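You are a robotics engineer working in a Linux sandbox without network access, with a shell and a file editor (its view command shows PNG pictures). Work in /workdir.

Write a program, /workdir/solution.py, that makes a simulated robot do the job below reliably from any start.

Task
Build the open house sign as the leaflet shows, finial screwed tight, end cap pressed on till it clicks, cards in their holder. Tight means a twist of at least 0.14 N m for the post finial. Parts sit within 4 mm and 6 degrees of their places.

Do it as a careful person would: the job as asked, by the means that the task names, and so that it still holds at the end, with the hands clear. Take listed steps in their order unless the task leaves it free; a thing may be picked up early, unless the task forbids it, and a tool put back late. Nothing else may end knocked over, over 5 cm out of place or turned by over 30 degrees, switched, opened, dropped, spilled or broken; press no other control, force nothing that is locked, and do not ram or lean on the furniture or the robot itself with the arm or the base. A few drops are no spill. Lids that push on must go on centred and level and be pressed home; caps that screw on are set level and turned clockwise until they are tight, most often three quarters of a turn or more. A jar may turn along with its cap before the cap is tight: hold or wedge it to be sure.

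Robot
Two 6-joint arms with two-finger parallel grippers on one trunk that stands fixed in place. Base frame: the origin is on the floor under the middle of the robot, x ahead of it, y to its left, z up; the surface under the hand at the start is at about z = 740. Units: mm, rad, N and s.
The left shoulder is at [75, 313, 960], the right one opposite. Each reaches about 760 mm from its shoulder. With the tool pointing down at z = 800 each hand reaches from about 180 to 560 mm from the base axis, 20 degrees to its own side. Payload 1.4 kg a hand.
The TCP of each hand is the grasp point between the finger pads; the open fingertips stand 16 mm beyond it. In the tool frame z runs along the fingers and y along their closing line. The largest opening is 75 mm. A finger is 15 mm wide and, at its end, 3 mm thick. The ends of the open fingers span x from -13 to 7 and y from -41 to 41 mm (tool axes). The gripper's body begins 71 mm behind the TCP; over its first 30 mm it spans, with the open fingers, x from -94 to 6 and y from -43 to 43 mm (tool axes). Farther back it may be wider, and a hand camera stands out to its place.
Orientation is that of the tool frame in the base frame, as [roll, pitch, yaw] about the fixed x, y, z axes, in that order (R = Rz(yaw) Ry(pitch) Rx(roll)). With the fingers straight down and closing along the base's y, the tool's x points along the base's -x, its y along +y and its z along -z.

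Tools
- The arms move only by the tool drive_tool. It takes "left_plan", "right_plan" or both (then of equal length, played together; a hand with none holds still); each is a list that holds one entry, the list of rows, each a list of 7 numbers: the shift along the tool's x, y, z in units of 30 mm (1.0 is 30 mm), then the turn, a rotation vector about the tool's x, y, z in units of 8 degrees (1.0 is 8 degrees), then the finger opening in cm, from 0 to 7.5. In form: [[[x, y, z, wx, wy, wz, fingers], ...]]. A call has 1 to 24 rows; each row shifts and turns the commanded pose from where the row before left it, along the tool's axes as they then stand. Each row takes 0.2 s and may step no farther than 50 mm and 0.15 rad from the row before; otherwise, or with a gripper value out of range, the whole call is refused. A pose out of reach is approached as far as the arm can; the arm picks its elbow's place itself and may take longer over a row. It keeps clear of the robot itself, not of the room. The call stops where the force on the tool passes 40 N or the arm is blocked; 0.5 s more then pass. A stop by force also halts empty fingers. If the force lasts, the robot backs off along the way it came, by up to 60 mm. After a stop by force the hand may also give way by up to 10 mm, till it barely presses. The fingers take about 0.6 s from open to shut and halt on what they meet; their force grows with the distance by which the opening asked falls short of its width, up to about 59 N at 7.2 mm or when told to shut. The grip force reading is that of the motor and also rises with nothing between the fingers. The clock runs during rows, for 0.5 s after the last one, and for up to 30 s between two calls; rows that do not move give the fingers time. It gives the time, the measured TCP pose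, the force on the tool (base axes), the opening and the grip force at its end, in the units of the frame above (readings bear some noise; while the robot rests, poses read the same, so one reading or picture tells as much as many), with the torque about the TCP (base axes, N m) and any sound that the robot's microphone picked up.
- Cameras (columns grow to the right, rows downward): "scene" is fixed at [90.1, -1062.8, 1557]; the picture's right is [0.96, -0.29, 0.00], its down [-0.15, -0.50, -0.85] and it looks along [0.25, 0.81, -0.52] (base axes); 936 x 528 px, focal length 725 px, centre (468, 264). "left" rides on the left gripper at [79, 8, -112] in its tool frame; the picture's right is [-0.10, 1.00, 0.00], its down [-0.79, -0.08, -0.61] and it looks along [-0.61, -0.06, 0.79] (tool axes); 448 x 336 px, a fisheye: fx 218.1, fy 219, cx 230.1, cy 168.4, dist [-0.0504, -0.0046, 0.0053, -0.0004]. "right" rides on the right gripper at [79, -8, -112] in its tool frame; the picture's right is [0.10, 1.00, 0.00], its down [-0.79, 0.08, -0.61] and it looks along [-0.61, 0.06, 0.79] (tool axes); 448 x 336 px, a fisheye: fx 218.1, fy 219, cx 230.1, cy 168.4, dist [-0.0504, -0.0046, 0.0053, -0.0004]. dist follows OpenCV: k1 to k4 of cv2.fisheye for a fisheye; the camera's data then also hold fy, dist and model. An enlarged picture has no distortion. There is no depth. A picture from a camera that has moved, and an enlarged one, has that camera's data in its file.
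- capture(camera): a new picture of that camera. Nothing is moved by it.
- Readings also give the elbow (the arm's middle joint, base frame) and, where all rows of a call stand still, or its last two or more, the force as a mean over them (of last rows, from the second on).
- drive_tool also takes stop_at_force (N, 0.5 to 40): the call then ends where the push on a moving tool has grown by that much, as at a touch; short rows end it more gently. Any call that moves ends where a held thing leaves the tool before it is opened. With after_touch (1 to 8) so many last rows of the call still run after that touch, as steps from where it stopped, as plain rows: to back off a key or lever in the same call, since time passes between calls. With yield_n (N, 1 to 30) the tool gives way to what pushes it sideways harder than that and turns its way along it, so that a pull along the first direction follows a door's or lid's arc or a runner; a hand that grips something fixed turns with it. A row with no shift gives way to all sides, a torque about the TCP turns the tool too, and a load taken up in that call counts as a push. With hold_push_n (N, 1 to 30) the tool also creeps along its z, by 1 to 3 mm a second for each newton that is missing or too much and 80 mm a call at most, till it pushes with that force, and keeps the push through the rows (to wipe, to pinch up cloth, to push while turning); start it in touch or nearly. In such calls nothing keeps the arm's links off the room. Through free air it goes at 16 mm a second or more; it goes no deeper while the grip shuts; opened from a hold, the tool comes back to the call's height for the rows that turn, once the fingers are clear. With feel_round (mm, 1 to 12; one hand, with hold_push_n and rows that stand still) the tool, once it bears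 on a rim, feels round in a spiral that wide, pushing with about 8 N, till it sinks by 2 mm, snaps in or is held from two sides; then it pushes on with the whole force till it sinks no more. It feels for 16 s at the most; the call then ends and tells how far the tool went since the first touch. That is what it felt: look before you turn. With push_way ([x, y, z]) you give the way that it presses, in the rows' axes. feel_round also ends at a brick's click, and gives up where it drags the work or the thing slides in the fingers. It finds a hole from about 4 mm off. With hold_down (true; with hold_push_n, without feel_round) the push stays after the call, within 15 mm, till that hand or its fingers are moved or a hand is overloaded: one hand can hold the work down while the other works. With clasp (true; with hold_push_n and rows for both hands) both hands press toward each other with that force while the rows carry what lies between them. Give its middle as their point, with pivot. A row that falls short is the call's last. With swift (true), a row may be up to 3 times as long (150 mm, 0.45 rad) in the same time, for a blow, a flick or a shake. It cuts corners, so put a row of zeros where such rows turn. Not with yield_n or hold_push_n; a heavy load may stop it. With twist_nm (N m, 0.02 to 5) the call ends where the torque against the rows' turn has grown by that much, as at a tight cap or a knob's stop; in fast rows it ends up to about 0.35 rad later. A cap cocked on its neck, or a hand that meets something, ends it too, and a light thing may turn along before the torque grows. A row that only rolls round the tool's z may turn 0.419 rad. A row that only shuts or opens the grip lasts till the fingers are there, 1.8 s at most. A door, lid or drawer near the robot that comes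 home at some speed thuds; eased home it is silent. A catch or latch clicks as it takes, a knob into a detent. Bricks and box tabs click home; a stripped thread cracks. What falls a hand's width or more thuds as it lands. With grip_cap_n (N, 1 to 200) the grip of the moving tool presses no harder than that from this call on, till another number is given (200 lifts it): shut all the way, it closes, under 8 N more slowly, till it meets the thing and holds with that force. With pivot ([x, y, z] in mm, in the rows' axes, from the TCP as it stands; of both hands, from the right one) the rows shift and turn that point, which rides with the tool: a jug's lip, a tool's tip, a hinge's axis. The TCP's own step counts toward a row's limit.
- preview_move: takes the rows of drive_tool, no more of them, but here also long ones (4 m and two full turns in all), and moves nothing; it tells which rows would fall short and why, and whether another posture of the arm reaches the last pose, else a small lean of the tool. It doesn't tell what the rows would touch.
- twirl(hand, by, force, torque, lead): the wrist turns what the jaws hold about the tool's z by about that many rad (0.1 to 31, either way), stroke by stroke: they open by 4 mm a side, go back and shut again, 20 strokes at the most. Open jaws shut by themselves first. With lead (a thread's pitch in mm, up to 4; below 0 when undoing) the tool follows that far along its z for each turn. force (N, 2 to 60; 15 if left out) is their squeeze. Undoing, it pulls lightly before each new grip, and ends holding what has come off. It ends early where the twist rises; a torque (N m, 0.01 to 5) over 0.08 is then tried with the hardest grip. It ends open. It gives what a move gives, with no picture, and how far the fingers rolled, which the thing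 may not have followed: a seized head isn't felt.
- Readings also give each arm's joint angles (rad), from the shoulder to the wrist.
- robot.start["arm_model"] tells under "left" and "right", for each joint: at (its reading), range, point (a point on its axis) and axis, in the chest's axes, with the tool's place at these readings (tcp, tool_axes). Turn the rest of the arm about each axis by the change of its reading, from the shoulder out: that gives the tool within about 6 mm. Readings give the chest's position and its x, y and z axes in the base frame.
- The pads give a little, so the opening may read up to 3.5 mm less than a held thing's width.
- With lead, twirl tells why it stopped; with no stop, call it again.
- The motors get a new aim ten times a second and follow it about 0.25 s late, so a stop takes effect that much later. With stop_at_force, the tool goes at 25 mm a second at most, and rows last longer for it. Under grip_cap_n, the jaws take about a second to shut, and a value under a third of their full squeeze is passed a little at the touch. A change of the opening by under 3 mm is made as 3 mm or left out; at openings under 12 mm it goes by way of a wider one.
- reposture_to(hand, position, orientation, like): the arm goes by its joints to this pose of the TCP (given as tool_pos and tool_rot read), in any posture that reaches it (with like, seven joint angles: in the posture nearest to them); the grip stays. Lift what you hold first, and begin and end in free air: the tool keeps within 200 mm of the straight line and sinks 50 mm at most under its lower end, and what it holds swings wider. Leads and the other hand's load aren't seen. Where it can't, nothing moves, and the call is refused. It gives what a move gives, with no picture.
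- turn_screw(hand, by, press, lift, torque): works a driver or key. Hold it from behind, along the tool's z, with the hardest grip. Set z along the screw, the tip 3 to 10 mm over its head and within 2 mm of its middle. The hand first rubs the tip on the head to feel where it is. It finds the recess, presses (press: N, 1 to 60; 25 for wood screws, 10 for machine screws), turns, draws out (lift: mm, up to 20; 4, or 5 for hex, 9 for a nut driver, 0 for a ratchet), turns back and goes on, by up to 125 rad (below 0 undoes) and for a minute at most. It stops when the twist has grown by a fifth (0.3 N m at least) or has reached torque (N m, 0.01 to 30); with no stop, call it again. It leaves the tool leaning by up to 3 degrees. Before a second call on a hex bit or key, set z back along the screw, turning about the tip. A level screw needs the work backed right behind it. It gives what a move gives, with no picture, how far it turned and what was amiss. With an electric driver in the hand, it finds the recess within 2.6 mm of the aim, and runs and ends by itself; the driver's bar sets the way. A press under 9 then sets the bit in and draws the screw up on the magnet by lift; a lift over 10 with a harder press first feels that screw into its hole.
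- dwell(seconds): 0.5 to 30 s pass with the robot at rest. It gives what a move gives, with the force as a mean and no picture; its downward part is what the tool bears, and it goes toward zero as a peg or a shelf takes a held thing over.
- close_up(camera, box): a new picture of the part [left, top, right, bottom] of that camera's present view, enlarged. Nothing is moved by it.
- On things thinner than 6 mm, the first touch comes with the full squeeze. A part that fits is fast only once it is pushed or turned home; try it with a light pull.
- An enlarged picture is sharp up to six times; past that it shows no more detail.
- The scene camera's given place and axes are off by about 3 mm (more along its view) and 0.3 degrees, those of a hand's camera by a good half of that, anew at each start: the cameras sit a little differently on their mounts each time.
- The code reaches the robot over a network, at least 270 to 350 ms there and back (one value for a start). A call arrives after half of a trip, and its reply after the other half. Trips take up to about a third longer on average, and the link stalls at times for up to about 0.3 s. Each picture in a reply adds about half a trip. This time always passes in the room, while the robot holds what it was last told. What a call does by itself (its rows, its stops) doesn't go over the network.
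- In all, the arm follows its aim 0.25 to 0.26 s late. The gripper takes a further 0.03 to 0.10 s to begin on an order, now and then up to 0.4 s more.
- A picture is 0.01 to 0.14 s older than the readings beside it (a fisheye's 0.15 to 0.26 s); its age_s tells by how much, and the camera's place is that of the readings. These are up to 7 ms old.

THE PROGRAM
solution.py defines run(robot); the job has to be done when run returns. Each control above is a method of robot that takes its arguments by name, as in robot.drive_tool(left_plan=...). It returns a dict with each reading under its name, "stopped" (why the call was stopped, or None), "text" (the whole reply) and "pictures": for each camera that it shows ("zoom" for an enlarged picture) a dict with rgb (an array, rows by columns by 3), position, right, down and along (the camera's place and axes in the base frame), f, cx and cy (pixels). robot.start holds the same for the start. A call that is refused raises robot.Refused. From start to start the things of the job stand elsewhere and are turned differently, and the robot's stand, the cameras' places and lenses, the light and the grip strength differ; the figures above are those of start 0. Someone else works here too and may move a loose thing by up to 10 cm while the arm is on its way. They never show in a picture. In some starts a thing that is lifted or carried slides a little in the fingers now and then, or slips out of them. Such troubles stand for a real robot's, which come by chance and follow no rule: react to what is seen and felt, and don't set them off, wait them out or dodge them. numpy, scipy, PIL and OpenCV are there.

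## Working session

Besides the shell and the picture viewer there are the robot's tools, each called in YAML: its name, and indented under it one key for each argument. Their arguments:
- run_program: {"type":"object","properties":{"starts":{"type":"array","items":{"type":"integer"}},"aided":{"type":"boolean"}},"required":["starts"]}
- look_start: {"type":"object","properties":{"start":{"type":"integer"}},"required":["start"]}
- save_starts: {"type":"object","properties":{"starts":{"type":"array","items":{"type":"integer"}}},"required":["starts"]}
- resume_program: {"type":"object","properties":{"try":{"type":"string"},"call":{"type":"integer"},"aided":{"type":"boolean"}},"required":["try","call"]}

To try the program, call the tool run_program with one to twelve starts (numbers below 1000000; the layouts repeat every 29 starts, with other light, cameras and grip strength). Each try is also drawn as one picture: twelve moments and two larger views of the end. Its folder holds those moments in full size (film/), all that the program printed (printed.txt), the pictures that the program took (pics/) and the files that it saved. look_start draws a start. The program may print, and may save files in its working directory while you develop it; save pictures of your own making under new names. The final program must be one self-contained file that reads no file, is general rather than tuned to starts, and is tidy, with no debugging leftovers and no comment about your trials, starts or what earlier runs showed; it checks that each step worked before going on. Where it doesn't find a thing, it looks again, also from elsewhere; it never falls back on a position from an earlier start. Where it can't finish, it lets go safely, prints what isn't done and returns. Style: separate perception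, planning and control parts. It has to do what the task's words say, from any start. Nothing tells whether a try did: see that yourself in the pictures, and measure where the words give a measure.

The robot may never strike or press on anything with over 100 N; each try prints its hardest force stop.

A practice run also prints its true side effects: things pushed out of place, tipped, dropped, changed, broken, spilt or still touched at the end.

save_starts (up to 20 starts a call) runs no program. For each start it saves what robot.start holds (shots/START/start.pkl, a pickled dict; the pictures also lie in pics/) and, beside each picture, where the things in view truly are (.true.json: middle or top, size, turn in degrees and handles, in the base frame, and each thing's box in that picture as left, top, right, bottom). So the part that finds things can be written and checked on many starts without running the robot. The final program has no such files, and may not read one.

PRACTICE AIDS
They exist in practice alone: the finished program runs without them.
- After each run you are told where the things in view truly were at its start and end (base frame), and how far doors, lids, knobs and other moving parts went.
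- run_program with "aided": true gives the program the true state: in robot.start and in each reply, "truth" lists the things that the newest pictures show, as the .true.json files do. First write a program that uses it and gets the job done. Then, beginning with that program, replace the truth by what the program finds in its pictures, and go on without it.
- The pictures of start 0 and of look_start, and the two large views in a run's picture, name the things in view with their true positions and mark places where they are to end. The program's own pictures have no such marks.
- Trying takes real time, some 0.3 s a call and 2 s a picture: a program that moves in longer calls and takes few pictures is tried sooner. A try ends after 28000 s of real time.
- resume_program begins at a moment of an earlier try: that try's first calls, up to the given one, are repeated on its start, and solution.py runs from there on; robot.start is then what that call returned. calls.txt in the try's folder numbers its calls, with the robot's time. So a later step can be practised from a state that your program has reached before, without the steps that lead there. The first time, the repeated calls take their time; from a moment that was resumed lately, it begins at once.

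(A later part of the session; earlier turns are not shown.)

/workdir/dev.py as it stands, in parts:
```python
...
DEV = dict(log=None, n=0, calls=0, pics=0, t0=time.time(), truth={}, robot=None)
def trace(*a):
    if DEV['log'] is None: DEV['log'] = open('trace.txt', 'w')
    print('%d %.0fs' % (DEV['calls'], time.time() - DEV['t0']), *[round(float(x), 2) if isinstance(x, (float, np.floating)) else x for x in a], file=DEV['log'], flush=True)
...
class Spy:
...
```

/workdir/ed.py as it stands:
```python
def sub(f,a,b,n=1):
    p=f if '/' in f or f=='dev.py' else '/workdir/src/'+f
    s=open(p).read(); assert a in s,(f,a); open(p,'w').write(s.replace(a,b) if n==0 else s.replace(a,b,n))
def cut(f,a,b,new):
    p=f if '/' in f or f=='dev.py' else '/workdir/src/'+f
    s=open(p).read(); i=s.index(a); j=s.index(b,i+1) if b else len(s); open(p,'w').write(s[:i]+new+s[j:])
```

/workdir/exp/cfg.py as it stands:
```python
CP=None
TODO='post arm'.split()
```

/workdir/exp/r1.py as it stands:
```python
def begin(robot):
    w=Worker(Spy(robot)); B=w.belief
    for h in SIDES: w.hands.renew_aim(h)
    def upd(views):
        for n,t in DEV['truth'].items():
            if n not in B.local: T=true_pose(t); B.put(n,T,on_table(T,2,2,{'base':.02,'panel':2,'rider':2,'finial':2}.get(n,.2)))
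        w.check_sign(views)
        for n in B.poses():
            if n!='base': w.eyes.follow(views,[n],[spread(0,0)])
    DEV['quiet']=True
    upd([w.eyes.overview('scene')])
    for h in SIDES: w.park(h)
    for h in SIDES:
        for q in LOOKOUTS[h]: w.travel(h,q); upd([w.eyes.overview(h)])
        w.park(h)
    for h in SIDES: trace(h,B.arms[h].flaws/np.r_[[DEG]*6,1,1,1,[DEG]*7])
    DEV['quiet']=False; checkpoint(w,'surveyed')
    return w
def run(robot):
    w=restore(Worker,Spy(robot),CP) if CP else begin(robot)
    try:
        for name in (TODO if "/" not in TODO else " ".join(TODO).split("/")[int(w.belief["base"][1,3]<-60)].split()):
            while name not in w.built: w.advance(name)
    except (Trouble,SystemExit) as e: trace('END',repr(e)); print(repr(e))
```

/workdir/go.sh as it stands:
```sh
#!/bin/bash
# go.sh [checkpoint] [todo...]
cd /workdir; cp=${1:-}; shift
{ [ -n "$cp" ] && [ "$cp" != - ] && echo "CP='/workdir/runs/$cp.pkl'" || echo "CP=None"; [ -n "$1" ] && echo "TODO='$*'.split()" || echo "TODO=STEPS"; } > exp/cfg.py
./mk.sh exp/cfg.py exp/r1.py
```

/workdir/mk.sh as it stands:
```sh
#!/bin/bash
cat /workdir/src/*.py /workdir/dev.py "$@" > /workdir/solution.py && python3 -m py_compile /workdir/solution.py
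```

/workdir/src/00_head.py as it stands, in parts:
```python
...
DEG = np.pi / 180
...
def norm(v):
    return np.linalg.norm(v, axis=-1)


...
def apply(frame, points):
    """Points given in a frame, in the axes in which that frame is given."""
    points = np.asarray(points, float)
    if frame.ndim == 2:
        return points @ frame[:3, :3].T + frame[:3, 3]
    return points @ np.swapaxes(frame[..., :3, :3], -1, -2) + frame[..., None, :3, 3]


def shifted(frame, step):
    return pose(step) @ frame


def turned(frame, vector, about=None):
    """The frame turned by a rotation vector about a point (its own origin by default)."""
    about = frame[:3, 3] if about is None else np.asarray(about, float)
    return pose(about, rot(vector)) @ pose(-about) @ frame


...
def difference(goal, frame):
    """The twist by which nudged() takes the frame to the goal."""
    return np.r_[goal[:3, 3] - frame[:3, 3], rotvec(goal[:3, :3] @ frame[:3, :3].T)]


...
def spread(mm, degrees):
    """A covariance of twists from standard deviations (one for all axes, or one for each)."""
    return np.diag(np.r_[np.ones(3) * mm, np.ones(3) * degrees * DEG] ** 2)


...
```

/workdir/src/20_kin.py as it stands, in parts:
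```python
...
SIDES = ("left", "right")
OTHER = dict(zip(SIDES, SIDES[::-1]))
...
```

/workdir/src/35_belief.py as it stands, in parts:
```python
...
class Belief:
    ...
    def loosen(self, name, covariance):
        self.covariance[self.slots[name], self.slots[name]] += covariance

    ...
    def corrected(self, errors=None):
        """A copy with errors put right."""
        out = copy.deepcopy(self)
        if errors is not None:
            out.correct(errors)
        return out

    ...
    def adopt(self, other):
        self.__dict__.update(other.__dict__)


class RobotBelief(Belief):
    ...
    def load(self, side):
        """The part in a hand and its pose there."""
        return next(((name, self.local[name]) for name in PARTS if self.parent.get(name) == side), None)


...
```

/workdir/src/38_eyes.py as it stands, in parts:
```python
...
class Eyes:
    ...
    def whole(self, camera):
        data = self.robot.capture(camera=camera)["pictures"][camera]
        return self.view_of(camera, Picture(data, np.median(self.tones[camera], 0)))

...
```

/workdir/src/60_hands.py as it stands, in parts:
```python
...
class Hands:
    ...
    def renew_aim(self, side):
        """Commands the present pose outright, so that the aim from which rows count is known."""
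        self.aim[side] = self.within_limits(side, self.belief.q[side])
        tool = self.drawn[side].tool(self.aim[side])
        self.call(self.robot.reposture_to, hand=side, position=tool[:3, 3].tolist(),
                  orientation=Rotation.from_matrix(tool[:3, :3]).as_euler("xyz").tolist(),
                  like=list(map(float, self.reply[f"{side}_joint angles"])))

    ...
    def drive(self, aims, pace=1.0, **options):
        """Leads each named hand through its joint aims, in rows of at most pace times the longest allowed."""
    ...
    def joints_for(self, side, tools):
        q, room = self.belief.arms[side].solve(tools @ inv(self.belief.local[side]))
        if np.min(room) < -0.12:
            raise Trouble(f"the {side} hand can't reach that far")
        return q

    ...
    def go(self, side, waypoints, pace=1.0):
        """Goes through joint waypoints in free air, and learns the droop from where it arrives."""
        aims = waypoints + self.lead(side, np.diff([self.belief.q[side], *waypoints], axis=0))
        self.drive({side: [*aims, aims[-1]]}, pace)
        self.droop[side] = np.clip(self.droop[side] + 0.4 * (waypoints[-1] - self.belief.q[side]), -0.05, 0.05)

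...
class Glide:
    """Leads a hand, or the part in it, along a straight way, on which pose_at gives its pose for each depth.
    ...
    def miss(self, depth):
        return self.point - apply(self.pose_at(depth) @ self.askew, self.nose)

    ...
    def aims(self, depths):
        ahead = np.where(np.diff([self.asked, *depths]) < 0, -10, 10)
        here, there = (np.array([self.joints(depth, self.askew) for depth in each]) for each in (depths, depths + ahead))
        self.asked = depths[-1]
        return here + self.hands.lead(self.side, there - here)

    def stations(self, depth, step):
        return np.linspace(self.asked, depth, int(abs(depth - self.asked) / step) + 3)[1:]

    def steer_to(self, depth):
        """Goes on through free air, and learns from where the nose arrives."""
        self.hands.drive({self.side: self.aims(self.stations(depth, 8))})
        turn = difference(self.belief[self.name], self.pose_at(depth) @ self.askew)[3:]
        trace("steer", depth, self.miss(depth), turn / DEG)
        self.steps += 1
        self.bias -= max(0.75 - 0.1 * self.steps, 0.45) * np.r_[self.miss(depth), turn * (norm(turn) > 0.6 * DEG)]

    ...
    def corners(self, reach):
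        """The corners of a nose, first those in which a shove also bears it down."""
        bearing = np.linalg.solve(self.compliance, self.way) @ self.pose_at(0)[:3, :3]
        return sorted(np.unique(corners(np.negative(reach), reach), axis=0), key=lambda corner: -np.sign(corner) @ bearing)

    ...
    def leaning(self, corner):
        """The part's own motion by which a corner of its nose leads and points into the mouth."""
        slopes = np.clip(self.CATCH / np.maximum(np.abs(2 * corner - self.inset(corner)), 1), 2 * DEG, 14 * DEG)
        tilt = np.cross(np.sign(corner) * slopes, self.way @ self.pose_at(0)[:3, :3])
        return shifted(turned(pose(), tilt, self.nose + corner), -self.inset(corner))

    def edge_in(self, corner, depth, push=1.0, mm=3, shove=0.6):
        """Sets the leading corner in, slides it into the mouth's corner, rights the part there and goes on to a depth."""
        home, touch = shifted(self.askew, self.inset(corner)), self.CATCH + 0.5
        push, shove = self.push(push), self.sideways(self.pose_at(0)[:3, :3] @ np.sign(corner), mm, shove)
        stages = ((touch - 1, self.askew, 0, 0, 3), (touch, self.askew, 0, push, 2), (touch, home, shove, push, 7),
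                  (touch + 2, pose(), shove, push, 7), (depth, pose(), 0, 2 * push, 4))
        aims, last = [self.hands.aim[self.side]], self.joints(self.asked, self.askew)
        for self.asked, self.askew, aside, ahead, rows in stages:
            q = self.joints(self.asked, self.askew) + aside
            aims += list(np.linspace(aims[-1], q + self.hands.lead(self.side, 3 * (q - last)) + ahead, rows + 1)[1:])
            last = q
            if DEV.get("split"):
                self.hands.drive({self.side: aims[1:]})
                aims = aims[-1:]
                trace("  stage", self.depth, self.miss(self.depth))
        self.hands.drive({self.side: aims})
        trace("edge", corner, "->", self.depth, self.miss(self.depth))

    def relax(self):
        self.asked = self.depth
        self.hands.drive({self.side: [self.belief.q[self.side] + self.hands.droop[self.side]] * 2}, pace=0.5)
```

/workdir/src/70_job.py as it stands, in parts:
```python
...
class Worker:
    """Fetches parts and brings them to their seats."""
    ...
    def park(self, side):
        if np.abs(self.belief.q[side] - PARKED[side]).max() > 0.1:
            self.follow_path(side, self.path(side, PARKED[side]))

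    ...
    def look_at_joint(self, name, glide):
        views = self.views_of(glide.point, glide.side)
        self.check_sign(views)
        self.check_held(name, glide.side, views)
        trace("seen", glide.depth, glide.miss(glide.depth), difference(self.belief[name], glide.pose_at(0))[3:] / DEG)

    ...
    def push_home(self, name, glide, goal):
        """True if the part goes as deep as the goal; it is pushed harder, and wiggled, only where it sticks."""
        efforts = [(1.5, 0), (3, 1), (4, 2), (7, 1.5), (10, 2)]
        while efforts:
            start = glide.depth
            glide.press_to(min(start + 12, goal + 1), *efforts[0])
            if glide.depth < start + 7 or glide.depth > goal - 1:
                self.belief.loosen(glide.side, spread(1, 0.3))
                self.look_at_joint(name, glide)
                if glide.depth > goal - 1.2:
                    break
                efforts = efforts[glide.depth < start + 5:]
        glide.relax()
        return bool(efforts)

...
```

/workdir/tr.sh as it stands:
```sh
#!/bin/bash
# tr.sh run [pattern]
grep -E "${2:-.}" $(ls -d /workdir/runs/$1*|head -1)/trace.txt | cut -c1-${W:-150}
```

```bash
cd /workdir && for s in 1 4 5; do echo == $s; W=130 ./tr.sh 027_start$s 'TRIAL|END|press|PLACED' | cut -d' ' -f3-; done
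```

```text
== 1
TRIAL post 0 [ 13.99 -14.01   0.  ] [-0.5   0.68 -0.  ] 15.8 true 16.5
TRIAL post 1 [-14.01 -13.99   0.  ] [ 0.75  3.1  -0.  ] 2.77 true -0.5
TRIAL post 2 [ 13.99 -14.01   0.  ] [-2.18  1.67 -0.  ] 15.68 true 15.5
TRIAL post 0 [-14. -14.   0.] [ 0.78  2.3  -0.  ] 2.45 true -0.5
TRIAL post 1 [ 13.99 -14.01   0.  ] [-3.14  0.58  0.  ] 1.95 true -0.5
TRIAL post 2 [-14. -14.   0.] [ 1.01  0.93 -0.  ] 9.14 true 7.5
press 21.14 1.5 0 -> 17.89 [-1.16 -0.39  0.  ] [-0.03 -0.19  0.11] [-0.1, 0.5, 1.8]
press 29.89 1.5 0 -> 27.17 [-1.82 -0.22  0.  ] [-0.03 -0.11  0.02] [0.0, 0.1, 1.1]
press 39.17 1.5 0 -> 36.46 [-1.54 -0.33  0.  ] [-0.01 -0.02  0.05] [-1.7, 0.8, 1.7]
press 45.0 1.5 0 -> 43.65 [-1.28 -0.62  0.  ] [-0.19 -0.24  0.01] [1.8, -0.3, 0.8]
== 4
TRIAL post 0 [14.01 13.99  0.  ] [ 2.39 -0.85 -0.  ] 4.37 true 4.5
TRIAL post 1 [-13.6   14.39   0.  ] [-1.2  -0.07  0.  ] 8.48 true 7.5
TRIAL post 2 [14.44 13.55 -0.  ] [ 0.84 -1.2  -0.  ] 0.34 true -0.5
TRIAL post 0 [-13.52  14.46   0.  ] [-0.01 -0.15 -0.  ] 12.61 true 11.5
TRIAL post 1 [14.55 13.42 -0.  ] [-1.81 -0.17  0.  ] 10.66 true 9.5
TRIAL post 2 [-13.37  14.6    0.  ] [-0.78 -0.44  0.  ] 12.92 true 11.5
press 24.92 1.5 0 -> 20.39 [ 0.29 -0.32 -0.  ] [-0.14  0.48  0.21] [-4.2, -2.5, 5.6]
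press 32.39 1.5 0 -> 21.71 [-0.32  2.84  0.  ] [1.52 0.48 0.83] [-3.1, -3.9, 12.0]
== 5
TRIAL post 0 [ 13.99 -14.01  -0.  ] [-1.11  0.16 -0.  ] 17.28 true 17.5
TRIAL post 1 [-14. -14.   0.] [ 0.58  0.53 -0.  ] 2.41 true 1.5
TRIAL post 2 [ 13.99 -14.01  -0.  ] [-2.18  0.61  0.  ] 16.88 true 18.5
TRIAL post 0 [-13.99 -14.01   0.  ] [ 1.6   2.12 -0.  ] 2.85 true 0.5
END Trouble("the left hand can't reach that far")
```

```bash
cd /workdir && for s in 1 5 4; do echo == $s; W=130 ./tr.sh 027_start$s 'TRIAL|stage|edge|steer -2 |seen' | cut -d' ' -f3- | head -27; done
```

```text
== 1
seen -11.94 [-0.26  2.55 -0.  ] [4.71 4.84 0.24]
steer -2 [-0.5   0.68 -0.65] [ 0.27  0.42 -0.2 ]
  stage 0.28 [-0.58 -0.63  0.  ]
  stage 2.32 [ 0.22 -0.9   0.  ]
  stage 6.5 [ 5.32 -0.   -0.  ]
  stage 8.64 [ 2.51 -3.03  0.  ]
  stage 14.33 [ 2.31 -2.99  0.  ]
edge [14. 14.  0.] -> 15.8 [ 1.58 -2.52  0.  ]
TRIAL post 0 [ 13.99 -14.01   0.  ] [-0.5   0.68 -0.  ] 15.8 true 16.5
seen -0.29 [-7.5   3.74 -0.  ] [ 8.66 -5.37 -0.03]
steer -2 [ 0.75  3.1  -1.87] [0.64 0.05 0.33]
  stage 2.87 [ 0.43  1.48 -0.  ]
  stage 3.58 [-0.3   1.57 -0.  ]
  stage 2.96 [-2.48 -1.04  0.  ]
  stage 0.73 [-4.17 -4.61  0.  ]
  stage 2.66 [-4.85 -4.32  0.  ]
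edge [ 14. -14.   0.] -> 2.77 [-5.1  -4.15  0.  ]
TRIAL post 1 [-14.01 -13.99   0.  ] [ 0.75  3.1  -0.  ] 2.77 true -0.5
seen -13.91 [-0.87 -1.18  0.  ] [ 4.07  4.72 -0.03]
steer -2 [-2.18  1.67 -2.04] [0.29 0.44 0.08]
edge [14. 14.  0.] -> 15.68 [ 1.28 -0.68  0.  ]
TRIAL post 2 [ 13.99 -14.01   0.  ] [-2.18  1.67 -0.  ] 15.68 true 15.5
seen -5.37 [-1.29  1.79 -0.  ] [ 6.   -3.92 -0.2 ]
steer -2 [ 0.78  2.3  -0.8 ] [ 0.65 -0.17  0.06]
edge [ 14. -14.   0.] -> 2.45 [-6.38 -3.48  0.  ]
TRIAL post 0 [-14. -14.   0.] [ 0.78  2.3  -0.  ] 2.45 true -0.5
seen -13.73 [-8.04 -1.73  0.  ] [6.38 7.79 0.22]
== 5
seen -9.33 [-3.07  2.    0.  ] [4.85 4.95 0.02]
steer -2 [-1.11  0.16  0.44] [0.11 0.29 0.05]
  stage 0.37 [-0.47  1.09  0.  ]
  stage 2.15 [1.68 0.48 0.  ]
  stage 5.35 [-1.23 -1.6  -0.  ]
  stage 8.87 [ 0.37 -1.44 -0.  ]
  stage 16.72 [0.53 0.14 0.  ]
edge [14. 14.  0.] -> 17.28 [0.17 0.23 0.  ]
TRIAL post 0 [ 13.99 -14.01  -0.  ] [-1.11  0.16 -0.  ] 17.28 true 17.5
seen -3.15 [-3.48  0.77  0.  ] [ 7.99 -5.79 -0.28]
steer -2 [ 0.58  0.53 -0.13] [ 0.35 -0.51  0.1 ]
  stage 1.67 [0.14 1.95 0.  ]
  stage 1.52 [0.44 1.92 0.  ]
  stage 1.7 [-1.12 -2.19  0.  ]
  stage 0.02 [-1.14 -3.05 -0.  ]
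  stage 2.6 [-0.68 -2.07 -0.  ]
edge [ 14. -14.   0.] -> 2.41 [-0.78 -2.   -0.  ]
TRIAL post 1 [-14. -14.   0.] [ 0.58  0.53 -0.  ] 2.41 true 1.5
seen -15.77 [ 1.77 -0.21 -0.  ] [4.51 3.92 0.35]
steer -2 [-2.18  0.61  0.16] [0.22 0.64 0.17]
edge [14. 14.  0.] -> 16.88 [-0.25 -1.66  0.  ]
TRIAL post 2 [ 13.99 -14.01  -0.  ] [-2.18  0.61  0.  ] 16.88 true 18.5
seen -1.43 [-2.11  2.17  0.  ] [ 5.7  -4.18 -0.08]
steer -2 [1.6  2.12 1.24] [ 0.52 -0.38  0.15]
edge [ 14. -14.   0.] -> 2.85 [-0.57 -1.83  0.  ]
TRIAL post 0 [-13.99 -14.01   0.  ] [ 1.6   2.12 -0.  ] 2.85 true 0.5
== 4
seen -6.86 [-3.31 -2.22 -0.  ] [-7.28  5.35  0.64]
steer -2 [ 2.39 -0.85 -0.25] [ 0.02 -0.48 -0.08]
  stage 0.21 [ 1.33 -0.04 -0.  ]
  stage 1.62 [-0.66  0.07  0.  ]
  stage 1.99 [-0.44  2.53  0.  ]
  stage 1.68 [-0.39  3.56  0.  ]
  stage 3.85 [0.09 2.84 0.  ]
edge [-14.  14.   0.] -> 4.37 [0.35 2.63 0.  ]
TRIAL post 0 [14.01 13.99  0.  ] [ 2.39 -0.85 -0.  ] 4.37 true 4.5
seen -8.16 [-5.15  5.48  0.  ] [-7.57 -6.44  1.76]
steer -2 [-1.2  -0.07  2.14] [0.14 0.02 0.39]
  stage 0.37 [0.56 0.62 0.  ]
  stage 2.0 [ 1.68 -0.37 -0.  ]
  stage 4.16 [-0.77  1.33  0.  ]
  stage 1.97 [-0.49  2.01  0.  ]
  stage 8.37 [-0.4   1.44  0.  ]
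edge [-14. -14.   0.] -> 8.48 [-0.59  1.37  0.  ]
TRIAL post 1 [-13.6   14.39   0.  ] [-1.2  -0.07  0.  ] 8.48 true 7.5
seen -13.33 [ 2.    0.36 -0.  ] [-4.44  4.18 -0.69]
steer -2 [ 0.84 -1.2  -0.52] [-0.55 -0.   -0.22]
edge [-14.  14.   0.] -> 0.34 [-0.57  3.11  0.  ]
TRIAL post 2 [14.44 13.55 -0.  ] [ 0.84 -1.2  -0.  ] 0.34 true -0.5
seen -4.88 [-4.88 -2.55  0.  ] [-7.69 -3.39  0.16]
steer -2 [-0.01 -0.15  1.03] [-0.14 -0.28  0.  ]
edge [-14. -14.   0.] -> 12.61 [ 1.44 -2.12 -0.  ]
TRIAL post 0 [-13.52  14.46   0.  ] [-0.01 -0.15 -0.  ] 12.61 true 11.5
seen -12.12 [0.35 3.17 0.  ] [-6.15  6.75  0.47]
```

```bash
cd /workdir && cat > /tmp/e.py <<'EOF'
from ed import *
H='60_hands.py'; J='70_job.py'
sub(J,"efforts = efforts[glide.depth < start + 5:]","if glide.depth < start + 5:\n                    efforts.pop(0)")
sub(H,'''trace("  stage", self.depth, self.miss(self.depth))''','''DEV["split"]()''')
EOF
PYTHONPATH=/workdir python3 /tmp/e.py
cat > exp/r4.py <<'EOF'
def enter(self,name,glide,mouth):
    S=[(2,1,3,.6),(2,.6,1.5,.4)]
    n=4
    def split():
        B=self.belief; keep=B.corrected(); a=(glide.depth,glide.miss(glide.depth)); L=B.local[name]
        B.loosen(glide.side,spread(1.5,.7)); self.look_at_joint(name,glide)
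        trace('  stage',*a,'seen',glide.depth,glide.miss(glide.depth),difference(B[name],glide.pose_at(0))[3:]/DEG,'pivot',difference(B.local[name],L)[3:]/DEG); B.adopt(keep)
    DEV['split']=split
    for k in range(n+4):
        if k==n: DEV['split']=None
        c=glide.corners((14,14,0) if name=='post' else (0,8,11))[int(k<3)]
        glide.CATCH,*more=S[k%2]; glide.askew=glide.leaning(c)
        self.hands.drive({glide.side:glide.aims(np.array([-14.,-13]))}); glide.steer_to(-9)
        self.look_at_joint(name,glide)
        glide.steer_to(-6); glide.steer_to(-4); glide.steer_to(-2); off=glide.miss(glide.depth)
        glide.edge_in(c,10,*more)
        self.eyes.whole(OTHER[glide.side]); T=DEV['truth']
        d=901.5-T['post']['centre'][2] if name=='post' else T['arm']['centre'][1]-(T['base']['centre'][1]+85)+140
        trace('TRIAL',name,k%2,glide.pose_at(0)[:3,:3]@c,off,glide.depth,'true',d)
        if k>=n-1 and d>6: return
        glide.relax(); self.hands.drive({glide.side:glide.aims(glide.stations(-16,3))})
    raise SystemExit
Worker.enter=enter
EOF
./go.sh - post; ./mk.sh exp/cfg.py exp/r1.py exp/r4.py
```

```text
(no output)
```

run_program:
  starts: [1,4]
  aided: true

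```text
start 1: the program ran to its end; ended at 237 s after 208 calls; force stops 0; side effects: none; picture: runs/028_start1/film.png
truly, at the start (base frame, mm): sign post middle [395.0, 77.0, 754.0], turned -85.0 degrees; sign arm middle [326.0, -295.0, 754.0], turned -92.0 degrees; brass locking peg middle [332.0, -122.0, 760.0], turned 149.0 degrees; hanging sign panel middle [607.0, 99.0, 806.0], turned -83.0 degrees; rider strip middle [562.0, 120.0, 764.0], turned -83.0 degrees; card holder middle [390.0, -526.0, 754.0], turned 82.0 degrees; sales card pack middle [607.0, -115.0, 765.0], turned 46.0 degrees; arm end cap middle [449.0, -359.0, 749.0], turned 95.0 degrees; post finial middle [558.0, -358.0, 755.0], turned 155.0 degrees; sign base middle [470.0, -175.0, 768.0], turned -90.0 degrees; sign parts rack middle [565.0, 94.0, 749.0], turned -83.0 degrees
truly, at the end (base frame, mm): sign post middle [495.0, -90.0, 857.0], turned 90.0 degrees; sign arm middle [326.0, -295.0, 754.0], turned -92.0 degrees; brass locking peg middle [332.0, -122.0, 760.0], turned 149.0 degrees; hanging sign panel middle [607.0, 99.0, 806.0], turned -83.0 degrees; rider strip middle [562.0, 120.0, 764.0], turned -83.0 degrees; card holder middle [390.0, -526.0, 754.0], turned 82.0 degrees; sales card pack middle [607.0, -115.0, 765.0], turned 46.0 degrees; arm end cap middle [449.0, -359.0, 749.0], turned 95.0 degrees; post finial middle [558.0, -358.0, 755.0], turned 155.0 degrees; sign base middle [470.0, -175.0, 768.0], turned -90.0 degrees; sign parts rack middle [565.0, 94.0, 749.0], turned -83.0 degrees
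truly, parts that move: back door lever turns from 0 (shut) to 40 (open) degrees: -0 at the start, -0 to -0 on the way, -0 at the end

start 4: the program ran to its end; ended at 255 s after 223 calls; force stops 0; side effects: none; picture: runs/028_start4/film.png
truly, at the start (base frame, mm): sign post middle [293.0, 71.0, 754.0], turned -59.0 degrees; sign arm middle [339.0, -243.0, 754.0], turned -96.0 degrees; brass locking peg middle [634.0, -91.0, 760.0], turned -130.0 degrees; hanging sign panel middle [542.0, 219.0, 806.0], turned -82.0 degrees; rider strip middle [497.0, 238.0, 764.0], turned -82.0 degrees; card holder middle [269.0, -182.0, 754.0], turned -110.0 degrees; sales card pack middle [640.0, 17.0, 765.0], turned 137.0 degrees; arm end cap middle [401.0, -251.0, 749.0], turned 6.0 degrees; post finial middle [248.0, -82.0, 755.0], turned 154.0 degrees; sign base middle [470.0, -75.0, 768.0], turned -90.0 degrees; sign parts rack middle [501.0, 213.0, 749.0], turned -82.0 degrees
truly, at the end (base frame, mm): sign post middle [495.0, 10.0, 858.0], turned -90.0 degrees; sign arm middle [339.0, -243.0, 754.0], turned -96.0 degrees; brass locking peg middle [634.0, -91.0, 760.0], turned -130.0 degrees; hanging sign panel middle [542.0, 219.0, 806.0], turned -82.0 degrees; rider strip middle [497.0, 238.0, 764.0], turned -82.0 degrees; card holder middle [269.0, -182.0, 754.0], turned -110.0 degrees; sales card pack middle [640.0, 17.0, 765.0], turned 137.0 degrees; arm end cap middle [401.0, -251.0, 749.0], turned 6.0 degrees; post finial middle [248.0, -82.0, 755.0], turned 154.0 degrees; sign base middle [470.0, -75.0, 768.0], turned -90.0 degrees; sign parts rack middle [501.0, 213.0, 749.0], turned -82.0 degrees; sign leaflet middle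 [722.0, -349.0, 873.0], turned -96.0 degrees
```

```bash
cd /workdir && for s in 1 4; do echo == $s; W=150 ./tr.sh 028_start$s 'TRIAL|END|press|PLACED|stage' | cut -d' ' -f3- | sed -E 's/([0-9]\.[0-9])[0-9]/\1/g; s/ +/ /g'; done
```

```text
== 1
 stage 1.3 [ 0.5 0.8 -0. ] seen 2.0 [ 0.9 1.1 -0. ] [ 5.0 -4.7 0.0] pivot [-0.0 0.0 -0.0]
 stage 1.4 [ 0.4 0.9 -0. ] seen 2.3 [ 0.9 1.1 -0. ] [ 4.9 -5. 0.1] pivot [-0.0 0.0 -0.0]
 stage 2.2 [-1.2 -1.3 0. ] seen 3.6 [ 0.1 0.7 -0. ] [ 5.5 -5.7 0.4] pivot [ 0.0 0.1 -0.1]
 stage 1.4 [-0.3 -0.0 0. ] seen 1.2 [-0. 0.2 -0. ] [ 1.0 -1.6 0.7] pivot [ 0.0 -0.1 -0.0]
 stage 8.1 [ 0.6 1.1 -0. ] seen 7.4 [-0.0 -0.2 0. ] [-0.1 -0.1 0.0] pivot [ 0.1 -0.2 -0. ]
TRIAL post 0 [-14. -14. 0.] [ 1.0 1.4 -0. ] 8.1 true 7.5
 stage 1.2 [-0.1 0.0 0. ] seen 0.3 [ 1.7 1.2 -0. ] [ 4.7 -5.0 0.3] pivot [-0.0 -0.1 -0.0]
 stage 0.8 [ 0.4 -0.3 0. ] seen 0.5 [ 1.8 1.1 -0. ] [ 4.7 -5.0 0.3] pivot [-0.0 -0.1 0.0]
 stage 1.2 [-2.5 -1.5 0. ] seen 2.2 [-0.2 -0.1 0. ] [ 5.2 -5.5 0.2] pivot [0.0 0.1 0.1]
 stage 1.3 [ 0.1 0.3 -0. ] seen 0.4 [-0.6 -0.4 0. ] [ 0.9 -1.1 0.5] pivot [0.0 0.1 0.0]
 stage 2.4 [ 0.2 -1.5 0. ] seen 0.9 [ 0.6 -0.8 0. ] [-0.1 -0.5 0.1] pivot [0.1 0.1 0. ]
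TRIAL post 1 [-14. -14. 0.] [ 0.9 0.3 -0. ] 3.5 true 0.5
 stage 2.6 [-0.8 1.5 -0. ] seen 2.2 [-0.8 0.8 -0. ] [ 4.9 -4.4 0.1] pivot [0.0 0.0 0.0]
 stage 2.4 [ 0.4 1.7 -0. ] seen 3.1 [-0.7 1.0 -0. ] [ 4.8 -4.1 0.3] pivot [-0. 0.1 0.0]
 stage 1.6 [-2.7 -1.7 0. ] seen 2.1 [-0.0 0.9 -0. ] [ 5.6 -5.9 0.4] pivot [-0.0 0.2 -0.0]
 stage 0.6 [-3.5 -3.4 0. ] seen -0.1 [-1.9 -2.3 0. ] [ 0.3 -0.8 0.6] pivot [-0.0 0.3 0.0]
 stage 2.0 [-2.2 -2.6 0. ] seen 0.0 [-1.8 -2.6 0. ] [-0.4 0.0 -0.1] pivot [0.0 0.2 0.0]
TRIAL post 0 [-14. -14. 0.] [ 1.0 0.1 -0. ] 1.9 true -0.5
 stage 1.6 [ 0.6 0.0 -0. ] seen 2.1 [ 1.1 1.1 -0. ] [4.7 4.5 0.4] pivot [-0.1 -0.1 -0.0]
 stage 1.1 [ 2.2 -1.0 -0. ] seen -0.0 [ 2.9 -0.3 -0. ] [4.4 4.1 0.2] pivot [ 0.0 -0.2 -0.0]
 stage 2.2 [ 5.7 -1.0 -0. ] seen 0.2 [ 6.1 -0.8 -0. ] [4.6 4.2 0.1] pivot [-0.0 -0.0 -0.1]
 stage 1.4 [ 4.8 -5.1 0. ] seen -0.9 [ 6.8 -3.8 -0. ] [-0.3 0.3 -0.0] pivot [ 0.2 -0.2 -0.0]
 stage 2.8 [ 4.2 -5.9 0. ] seen 2.0 [ 7.0 -3.8 -0. ] [-0.7 -0.8 -0.0] pivot [0.0 0.9 0.0]
TRIAL post 1 [ 14. -14. 0.] [ 5.3 -1.7 -0. ] 2.4 true -0.5
TRIAL post 0 [ 13.9 -14.0 0. ] [ 3.9 -3.1 -0. ] 12.4 true 13.5
press 24.4 1.5 0 -> 24.2 [ 1.7 0.2 -0. ] [-0.2 -0.2 -0.0] [-6.0, 2.3, -0.2]
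press 36.2 1.5 0 -> 34.2 [ 0.7 -0.3 -0. ] [-0.1 -0.1 -0.2 ] [-1.4, 1.5, 2.4]
press 45.0 1.5 0 -> 43.3 [ 0.3 -1.3 0. ] [-0.3 -0.4 -0.3] [-0.1, 0.2, 1.3]
PLACED post True [-0.2 0.1 -0.0 0.0 0.0 -0.1]
== 4
 stage 0.0 [ 1.2 0.0 -0. ] seen -0.1 [ 1.2 -0.0 -0. ] [-4.8 -5.1 -0.0] pivot [-0.1 -0.0 -0.0]
 stage 2.1 [ 1.3 0.4 -0. ] seen 2.1 [ 1.1 0.1 -0. ] [-4.7 -5. 0.1] pivot [-0.2 0.0 -0.0]
 stage 4.2 [-1.6 2.1 0. ] seen 5.0 [ 0.3 -0.3 -0. ] [-5.0 -5.8 -0.3] pivot [-0.0 -0.0 -0.0]
 stage 3.6 [-2.1 2.6 0. ] seen 3.9 [0.0 0.0 0. ] [-0.2 -1.0 -0.5] pivot [-0.1 0.0 -0.0]
 stage 11.8 [-0.1 -0.8 -0. ] seen 11.9 [-0.1 -0.1 -0. ] [-0.2 0.2 -0.2] pivot [0.0 0.0 0.0]
TRIAL post 0 [-14. 14. 0.] [ 3.5 -1.1 -0. ] 10.6 true 11.5
 stage -0.5 [ 0.3 -0.1 -0. ] seen -1.8 [-0.1 0.8 0. ] [-4.3 -4.7 0.1] pivot [ 0.0 -0.0 0.0]
 stage 1.3 [ 0.6 -0.2 -0. ] seen 0.6 [ 0.3 0.1 -0. ] [-4.5 -4.8 0.2] pivot [-0.1 -0.0 -0.0]
 stage 4.1 [-1.1 1.1 0. ] seen 4.6 [ 0.1 -0.5 -0. ] [-4.5 -5.5 0.0] pivot [0. 0.0 0.0]
 stage 4.4 [ 0.0 -0.4 -0. ] seen 4.2 [0.0 0.0 0. ] [-0.5 -1.2 -0.5] pivot [ 0.0 -0.0 0. ]
 stage 11.3 [ 0.6 -0.9 -0. ] seen 10.5 [0.0 0.1 0. ] [-0.1 0.1 -0.1] pivot [0.0 0. 0.0]
TRIAL post 1 [-14. 14. 0.] [0.3 1.0 0. ] 11.3 true 10.5
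 stage 1.6 [-0.5 0.4 0. ] seen -0.0 [ 1.1 -0.2 -0. ] [-4.3 -5.1 0.2] pivot [-0.1 -0.0 0. ]
 stage 3.4 [-0.6 0.7 0. ] seen 1.8 [ 0.9 0.1 -0. ] [-4.2 -5.0 0.0] pivot [-0.0 -0.0 0.0]
 stage 2.2 [1.5 1.5 0. ] seen 2.5 [ 3.1 -0.1 -0. ] [-4.8 -6.8 -0.4 ] pivot [-0.1 0.0 0. ]
 stage 2.6 [-0.3 2.4 0. ] seen 0.6 [ 1.8 0.9 -0. ] [ 0.1 -1.5 -0.9] pivot [-0.0 -0.0 0.0]
 stage 3.1 [-0.0 2.8 0. ] seen 0.6 [2.3 2.0 0. ] [ 1.6 -1.1 0.0] pivot [0.3 0.0 0.0]
TRIAL post 0 [-14. 14. 0.] [ 0.6 -0.2 -0. ] 2.8 true -0.5
 stage 2.0 [-0.0 -0.4 -0. ] seen 1.7 [-0.3 -0.1 0. ] [-4.6 4.6 -0.1] pivot [ 0.0 0.0 -0.0]
 stage 3.5 [0.5 0.5 0. ] seen 2.2 [0.7 1.2 0. ] [-4.2 4.0 0.1] pivot [-0.1 0.0 -0.0]
 stage 3.9 [-0.0 -0.1 -0. ] seen 3.2 [-0.1 -0.0 0. ] [-5.0 5.1 -0.4] pivot [0.1 0.1 0.0]
 stage 10.5 [ 1.8 -1.9 -0. ] seen 11.8 [-0.1 -0.0 -0. ] [-1.1 0.8 -0.3] pivot [-0.0 0.1 0.1 ]
 stage 13.3 [ 1.5 -1.7 -0. ] seen 14.3 [ 0.1 -0.1 -0. ] [-0.6 -0.2 -0.2] pivot [-0.0 0.0 0.1]
TRIAL post 1 [14. 14. 0.] [ 0.1 -0.4 -0. ] 12.3 true 13.5
press 24.3 1.5 0 -> 24.7 [-0.2 -0.3 -0. ] [-0.1 -0.6 -0.2] [0.7, 0.1, 2.4]
press 36.7 1.5 0 -> 36.2 [ 0.0 -0.1 -0. ] [-0.1 -0.5 -0.0] [-0.2, -1.0, 2.6]
press 45.0 1.5 0 -> 41.6 [-1.0 1.1 0. ] [ 0.7 -0.5 0.1] [0.6, -1.2, 3.7]
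press 45.0 3 1 -> 45.1 [0.1 0.7 0. ] [ 0.5 -0.6 -0.0] [-2.5, -1.1, 4.1]
PLACED post True [-0.0 0.0 0.0 0.1 -0.1 0.0]
```

```bash
cd /workdir && cat > tr.sh <<'EOF'
#!/bin/bash
# tr.sh run [pattern]
for d in $(ls -d /workdir/runs/$1*); do [ $(ls -d /workdir/runs/$1*|wc -l) -gt 1 ] && echo "== ${d##*/}"
grep -E "${2:-.}" $d/trace.txt | cut -d' ' -f${F:-3}- | sed -E 's/([0-9]\.[0-9])[0-9]/\1/g; s/ +/ /g; s/\[ /[/g; s/ \]/]/g; s/-?\b0\.0?([] ])/0\1/g' | cut -c1-${W:-150} | tail -${T:-1000}; done
EOF
./tr.sh 028 'steer|TRIAL|^[0-9]+ [0-9]+s seen.*XX' | grep -v TRIAL
```

```text
== 028_start1
steer -30.0 [1.5 0.1 -0.3] [0.3 -0.2 0.2]
steer -16 [0.3 0.2 -0.7] [0.2 0 0.2]
steer -6 [-0.7 -0.3 0.6] [0.1 0.2 0.1]
steer 0 [0.6 0.5 -0.2] [0.1 0 0.3]
steer -9 [-3.2 -2. -0.6] [-0.2 0.9 -0.1]
steer -6 [-5.5 1.3 -5.9] [0.2 1.2 -0.1]
steer -4 [-4.6 1.7 -4.0] [0.3 1. -0.1]
steer -2 [1.0 1.4 -1.8] [0.3 -0.1 0]
steer -9 [1.6 -0.3 0] [-0.1 -0.2 0]
steer -6 [-0.3 1.3 -1.6] [0.1 0 0.1]
steer -4 [-0.1 1.1 -1.0] [0.1 0 0.1]
steer -2 [0.9 0.3 1.5] [0 -0.2 0.1]
steer -9 [0.6 -3.6 -0.2] [-0.2 -0.2 0]
steer -6 [-1.6 0.5 -1.5] [0.2 0 0.2]
steer -4 [-1.1 0.1 0.6] [0.1 0 0.2]
steer -2 [1.0 0.1 2.8] [0 -0.3 0.3]
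steer -9 [3.0 -0.2 7.8] [-0.2 -0.7 0.1]
steer -6 [1.7 2.5 -2.6] [0.4 -0.5 0.2]
steer -4 [4.8 1.5 1.2] [0.1 -0.9 0.4]
steer -2 [5.3 -1.7 3.9] [-0.2 -1.0 0.1]
steer -9 [-2.2 -1.6 2.2] [-0.5 0.2 -0.1]
steer -6 [-2.1 2.5 -4.4] [0.3 0.7 0]
steer -4 [-1.8 0.8 -3.4] [0.1 0.4 -0.2]
steer -2 [3.9 -3.1 4.5] [-0.5 -0.6 -0.2]
== 028_start4
steer -30.0 [-1.1 -3.3 1.1] [-0.4 0.3 -0.2]
steer -30.0 [-0.1 0.5 -1.5] [0 0.1 0]
steer -16 [-0.7 -1.4 -0.4] [-0.4 0.4 -0.3]
steer -6 [-0.2 -0.8 -1.9] [-0.2 0.4 0.2]
steer 0 [0 1.6 0.4] [0.1 0.2 0.1]
steer 0 [0.5 0.5 -1.4] [0 0.3 0]
steer -9 [-3.2 -0.4 -2.1] [0 0.6 0]
steer -6 [-1.4 -1.8 -0.5] [-0.5 0.1 -0.2]
steer -4 [-1.1 -1.7 -2.9] [-0.6 0.3 -0.2]
steer -2 [3.5 -1.1 0.1] [-0.2 -0.6 -0.3]
steer -9 [-3.2 2.2 -1.1] [0.4 1.0 0.3]
steer -6 [-3.9 0.9 -2.0] [0.1 0.8 0.2]
steer -4 [-0.9 0.5 1.0] [0.2 0.3 0.1]
steer -2 [0.3 1.0 2.7] [0.3 0 0.2]
steer -9 [2.5 0.9 2.0] [0.3 -0.4 0.3]
steer -6 [0.3 0.7 2.0] [0.2 -0.1 0.2]
steer -4 [0.6 -0.2 0.2] [0.2 0 0.1]
steer -2 [0.6 -0.2 1.0] [0.2 -0.2 0.1]
steer -9 [1.0 0.8 0.7] [0.4 -0.2 0.1]
steer -6 [0.8 -0.3 -0.7] [0.1 -0.1 -0.1]
steer -4 [0 -0.6 -0.4] [0 0 0]
steer -2 [0.1 -0.4 0.2] [0 -0.1 0]
```

```bash
cd /workdir && cat > exp/r5.py <<'EOF'
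def run(robot):
    w=Worker(Spy(robot)); B=w.belief; H=w.hands; R=np.random.default_rng(); log=[]
    for h in SIDES: H.renew_aim(h)
    for h in SIDES: w.park(h)
    F=H.FRICTION
    for side,q0,nose,way in (('left',(-.56,.4,-.38,.6,-.81,.67),(150,0,60),-Z),('left',(-.6,.3,-.1,1.3,0,.5),(110,0,0),Y),('right',(.6,.3,-.1,1.0,.3,.5),(0,0,30),-Z)):
        q0=np.array(q0); H.go(side,[q0]); T0=B[side]; nose=np.array(nose,float); arm=B.arms[side]
        D=H.droop[side].copy()
        for k in range(16):
            mode=k%4
            T=turned(T0,R.normal(size=3)*4*DEG,apply(T0,nose)); at=lambda d:shifted(T,d*way)
            if mode==0:
                g=Glide(H,side,side,at); g.nose=nose; g.asked=-16
            out=[]
            for d in (-14,-9,-6,-4,-2,0):
                qa=B.q[side].copy()
                if mode==0: g.steer_to(d)
                else:
                    a=difference(B[side],T)[3:]; lim=(0,.6,.6,1.)[mode]*DEG; a*=min(1,lim/norm(a))*(d>-14)
                    qs=H.joints_for(side,turned(at(d),a,apply(at(d),nose))); s=np.clip((qs-qa)/(F*.3),-1,1)
                    aim=qs+D+F*s
                    H.drive({side:[aim,aim]})
                    q=B.q[side]; moved=np.abs(q-qa)>0.0006; gain=(0,.5,.85,.6)[mode]
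                    D=np.where(moved,D+gain*(aim-q-F*np.sign(q-qa)-D),np.clip(D,aim-q-F,aim-q+F))
                m=apply(B[side],nose)-apply(at(d),nose); out.append((norm(m-way*(m@way)),m@way,norm(difference(B[side],T)[3:])/DEG))
                log.append((side,tuple(nose),mode,d,H.aim[side].copy(),qa,B.q[side].copy(),out[-1]))
        w.park(side)
    pickle.dump(log,open('log.pkl','wb'))
EOF
./mk.sh exp/r5.py
cat > exp/t7.py <<'EOF'
import pickle,glob,sys,numpy as np
np.set_printoptions(precision=2,suppress=True,linewidth=200)
L=[x for f in glob.glob(f'runs/{sys.argv[1]}*/log.pkl') for x in pickle.load(open(f,'rb'))]
for nose in sorted({x[1] for x in L}):
    for mode in sorted({x[2] for x in L}):
        a=np.array([[x[7] for x in L if x[1]==nose and x[2]==mode and x[3]==d] for d in (-14,-9,-6,-4,-2,0)])
        r=np.sqrt((a**2).mean(1)); print(np.array(nose),mode,r[:,0],r[3:,1],r[3:,2])
EOF
```

```text
(no output)
```

run_program:
  starts: [1,4]
  aided: true

```text
start 1: the program crashed; ended at 79 s after 59 calls; force stops 0; side effects: none; picture: runs/029_start1/film.png
truly, at the start (base frame, mm): sign post middle [395.0, 77.0, 754.0], turned -85.0 degrees; sign arm middle [326.0, -295.0, 754.0], turned -92.0 degrees; brass locking peg middle [332.0, -122.0, 760.0], turned 149.0 degrees; hanging sign panel middle [607.0, 99.0, 806.0], turned -83.0 degrees; rider strip middle [562.0, 120.0, 764.0], turned -83.0 degrees; card holder middle [390.0, -526.0, 754.0], turned 82.0 degrees; sales card pack middle [607.0, -115.0, 765.0], turned 46.0 degrees; arm end cap middle [449.0, -359.0, 749.0], turned 95.0 degrees; post finial middle [558.0, -358.0, 755.0], turned 155.0 degrees; sign base middle [470.0, -175.0, 768.0], turned -90.0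 degrees; sign parts rack middle [565.0, 94.0, 749.0], turned -83.0 degrees
truly, at the end (base frame, mm): sign post middle [395.0, 77.0, 754.0], turned -85.0 degrees; sign arm middle [326.0, -295.0, 754.0], turned -92.0 degrees; brass locking peg middle [332.0, -122.0, 760.0], turned 149.0 degrees; hanging sign panel middle [607.0, 99.0, 806.0], turned -83.0 degrees; rider strip middle [562.0, 120.0, 764.0], turned -83.0 degrees; card holder middle [390.0, -526.0, 754.0], turned 82.0 degrees; sales card pack middle [607.0, -115.0, 765.0], turned 46.0 degrees; arm end cap middle [449.0, -359.0, 749.0], turned 95.0 degrees; post finial middle [558.0, -358.0, 755.0], turned 155.0 degrees; sign base middle [470.0, -175.0, 768.0], turned -90.0 degrees; sign parts rack middle [565.0, 94.0, 749.0], turned -83.0 degrees
Traceback (most recent call last):
  File "solution.py", line 2158, in run
    qs=H.joints_for(side,turned(at(d),a,apply(at(d),nose))); s=np.clip((qs-qa)/(F*.3),-1,1)
  File "solution.py", line 1600, in joints_for
    raise Trouble(f"the {side} hand can't reach that far")
<run_path>.Trouble: the left hand can't reach that far

start 4: the program crashed; ended at 93 s after 65 calls; force stops 0; side effects: none; picture: runs/029_start4/film.png
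truly, at the start (base frame, mm): sign post middle [293.0, 71.0, 754.0], turned -59.0 degrees; sign arm middle [339.0, -243.0, 754.0], turned -96.0 degrees; brass locking peg middle [634.0, -91.0, 760.0], turned -130.0 degrees; hanging sign panel middle [542.0, 219.0, 806.0], turned -82.0 degrees; rider strip middle [497.0, 238.0, 764.0], turned -82.0 degrees; card holder middle [269.0, -182.0, 754.0], turned -110.0 degrees; sales card pack middle [640.0, 17.0, 765.0], turned 137.0 degrees; arm end cap middle [401.0, -251.0, 749.0], turned 6.0 degrees; post finial middle [248.0, -82.0, 755.0], turned 154.0 degrees; sign base middle [470.0, -75.0, 768.0], turned -90.0 degrees; sign parts rack middle [501.0, 213.0, 749.0], turned -82.0 degrees
truly, at the end (base frame, mm): sign post middle [293.0, 71.0, 754.0], turned -59.0 degrees; sign arm middle [339.0, -243.0, 754.0], turned -96.0 degrees; brass locking peg middle [634.0, -91.0, 760.0], turned -130.0 degrees; hanging sign panel middle [542.0, 219.0, 806.0], turned -82.0 degrees; rider strip middle [497.0, 238.0, 764.0], turned -82.0 degrees; card holder middle [269.0, -182.0, 754.0], turned -110.0 degrees; sales card pack middle [640.0, 17.0, 765.0], turned 137.0 degrees; arm end cap middle [401.0, -251.0, 749.0], turned 6.0 degrees; post finial middle [248.0, -82.0, 755.0], turned 154.0 degrees; sign base middle [470.0, -75.0, 768.0], turned -90.0 degrees; sign parts rack middle [501.0, 213.0, 749.0], turned -82.0 degrees
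Traceback (most recent call last):
  File "solution.py", line 2158, in run
    qs=H.joints_for(side,turned(at(d),a,apply(at(d),nose))); s=np.clip((qs-qa)/(F*.3),-1,1)
  File "solution.py", line 1600, in joints_for
    raise Trouble(f"the {side} hand can't reach that far")
<run_path>.Trouble: the left hand can't reach that far
```

```bash
cd /workdir && python3 exp/t7.py 029; python3 - <<'EOF'
import pickle,numpy as np
np.set_printoptions(precision=1,suppress=True,linewidth=200)
L=pickle.load(open('/workdir/runs/029_start1/log.pkl','rb'))
for x in L[30:54]: print(x[2],x[3],(x[6]-x[5])*1000,(x[4]-x[6])*1000,np.array(x[7]))
EOF
```

```text
Traceback (most recent call last):
  File "<stdin>", line 3, in <module>
FileNotFoundError: [Errno 2] No such file or directory: '/workdir/runs/029_start1/log.pkl'
```

```bash
cd /workdir && T=22 F=1 W=260 ./tr.sh 029; T=12 F=1 W=260 ./tr.sh 027_start5
```

```text
== 029_start1
6 6s steer -14 [6.0 -0.4 3.9] [-0.2 -0.9 0.7]
7 7s steer -9 [-4.1 2.1 -4.0] [0.4 1.0 0.2]
8 8s steer -6 [-1.7 2.1 -2.6] [0.4 0.4 0]
9 8s steer -4 [-0.4 0.8 -2.9] [0.2 0 -0.1]
10 9s steer -2 [0.3 -0.8 0.4] [0 -0.3 -0.2]
11 10s steer 0 [1.2 -0.2 0.3] [0 -0.3 -0.1]
30 22s steer -14 [8.0 -1.9 5.1] [-0.4 -1.9 0.1]
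31 23s steer -9 [-1.1 1.7 -1.5] [0.3 0.2 0.3]
32 24s steer -6 [-2.3 2.6 -1.6] [0.6 0.6 0.3]
33 24s steer -4 [-2.0 1.7 0.1] [0.5 0.5 0.3]
34 25s steer -2 [-0.7 0.9 -3.2] [0.2 0.5 0.1]
35 26s steer 0 [-1.9 -0.1 -2.4] [0.1 0.4 0]
54 38s steer -14 [8.2 0 3.8] [-0.4 -1.7 0.6]
55 39s steer -9 [1.4 -0.2 2.3] [-0.2 -0.3 -0.1]
56 40s steer -6 [-4.3 2.1 -4.5] [0.3 0.8 -0.1]
57 40s steer -4 [-4.3 2.1 -2.5] [0.3 0.8 -0.1]
58 41s steer -2 [-2.3 -0.3 -1.8] [0 0.3 -0.1]
59 42s steer 0 [-1.2 0.2 -0.5] [0 0.3 0]
== 029_start4
6 7s steer -14 [2. 3.5 -5.2] [0.6 0.1 0.1]
7 8s steer -9 [1.0 -0.3 0.5] [0.1 -0.2 -0.1]
8 8s steer -6 [1.4 0 -0.3] [0 -0.3 0]
9 9s steer -4 [-0.5 -1.8 -0.6] [0 -0.3 -0.1]
10 10s steer -2 [0 -1. -0.3] [0 -0.3 0]
11 10s steer 0 [0.4 0 -0.8] [0 -0.3 0]
30 24s steer -14 [-1.5 2.3 -4.1] [0.7 0.8 0.8]
31 25s steer -9 [0 -0.7 0.4] [0 0.1 0]
32 25s steer -6 [-0.6 0 -0.4] [0 0 0]
33 26s steer -4 [1.7 0.5 1.3] [-0.1 -0.1 0]
34 26s steer -2 [0.4 -0.1 0] [-0.1 0 -0.1]
35 27s steer 0 [0.7 1.1 -1.3] [0 0 0]
54 40s steer -14 [3.2 3.7 -2.1] [0.7 -0.2 0.4]
55 41s steer -9 [0.8 -0.5 -0.6] [0 0 0]
56 42s steer -6 [0.9 -1.0 -0.1] [-0.1 -0.2 0]
57 42s steer -4 [0.3 0.4 1.0] [-0.1 -0.2 0]
58 43s steer -2 [-1.3 -1.1 -0.6] [0 0 -0.1]
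59 44s steer 0 [0.1 -2. 1.2] [-0.2 -0.2 -0.1]
85 118s TRIAL post 2 [13.9 -14.0 0] [-2.1 0.6 0] 16.8 true 18.5
88 124s steer -12 [-4.7 -0.7 -7.1] [0 1.3 -0.2]
89 125s steer -9 [-2.4 0.5 -5.6] [0 0.7 0]
93 127s fit#13 base exp 236 found 0.7 moved 1.3mm 0.2deg
93 128s fit#14 post exp 349 found 0.5 moved 0.5mm 1.0deg
93 128s seen -1.4 [-2.1 2.1 0] [5.7 -4.1 0]
94 130s steer -6 [-0.8 2.4 -4.4] [0.8 -0.1 0]
95 130s steer -4 [0.3 2.1 -2.2] [0.7 -0.2 0.1]
96 131s steer -2 [1.6 2.1 1.2] [0.5 -0.3 0.1]
97 137s edge [14. -14. 0] -> 2.8 [-0.5 -1.8 0]
98 138s TRIAL post 0 [-13.9 -14.0 0] [1.6 2.1 0] 2.8 true 0.5
100 141s END Trouble("the left hand can't reach that far")
```

```bash
cd /workdir && sed -i 's/(-.56,.4,-.38,.6,-.81,.67)/(-.56,.25,.05,.35,-.81,.67)/; s/R.normal(size=3)\*4\*DEG/unit(R.normal(size=3))*4*DEG/' exp/r5.py && ./mk.sh exp/r5.py
```

```text
(no output)
```

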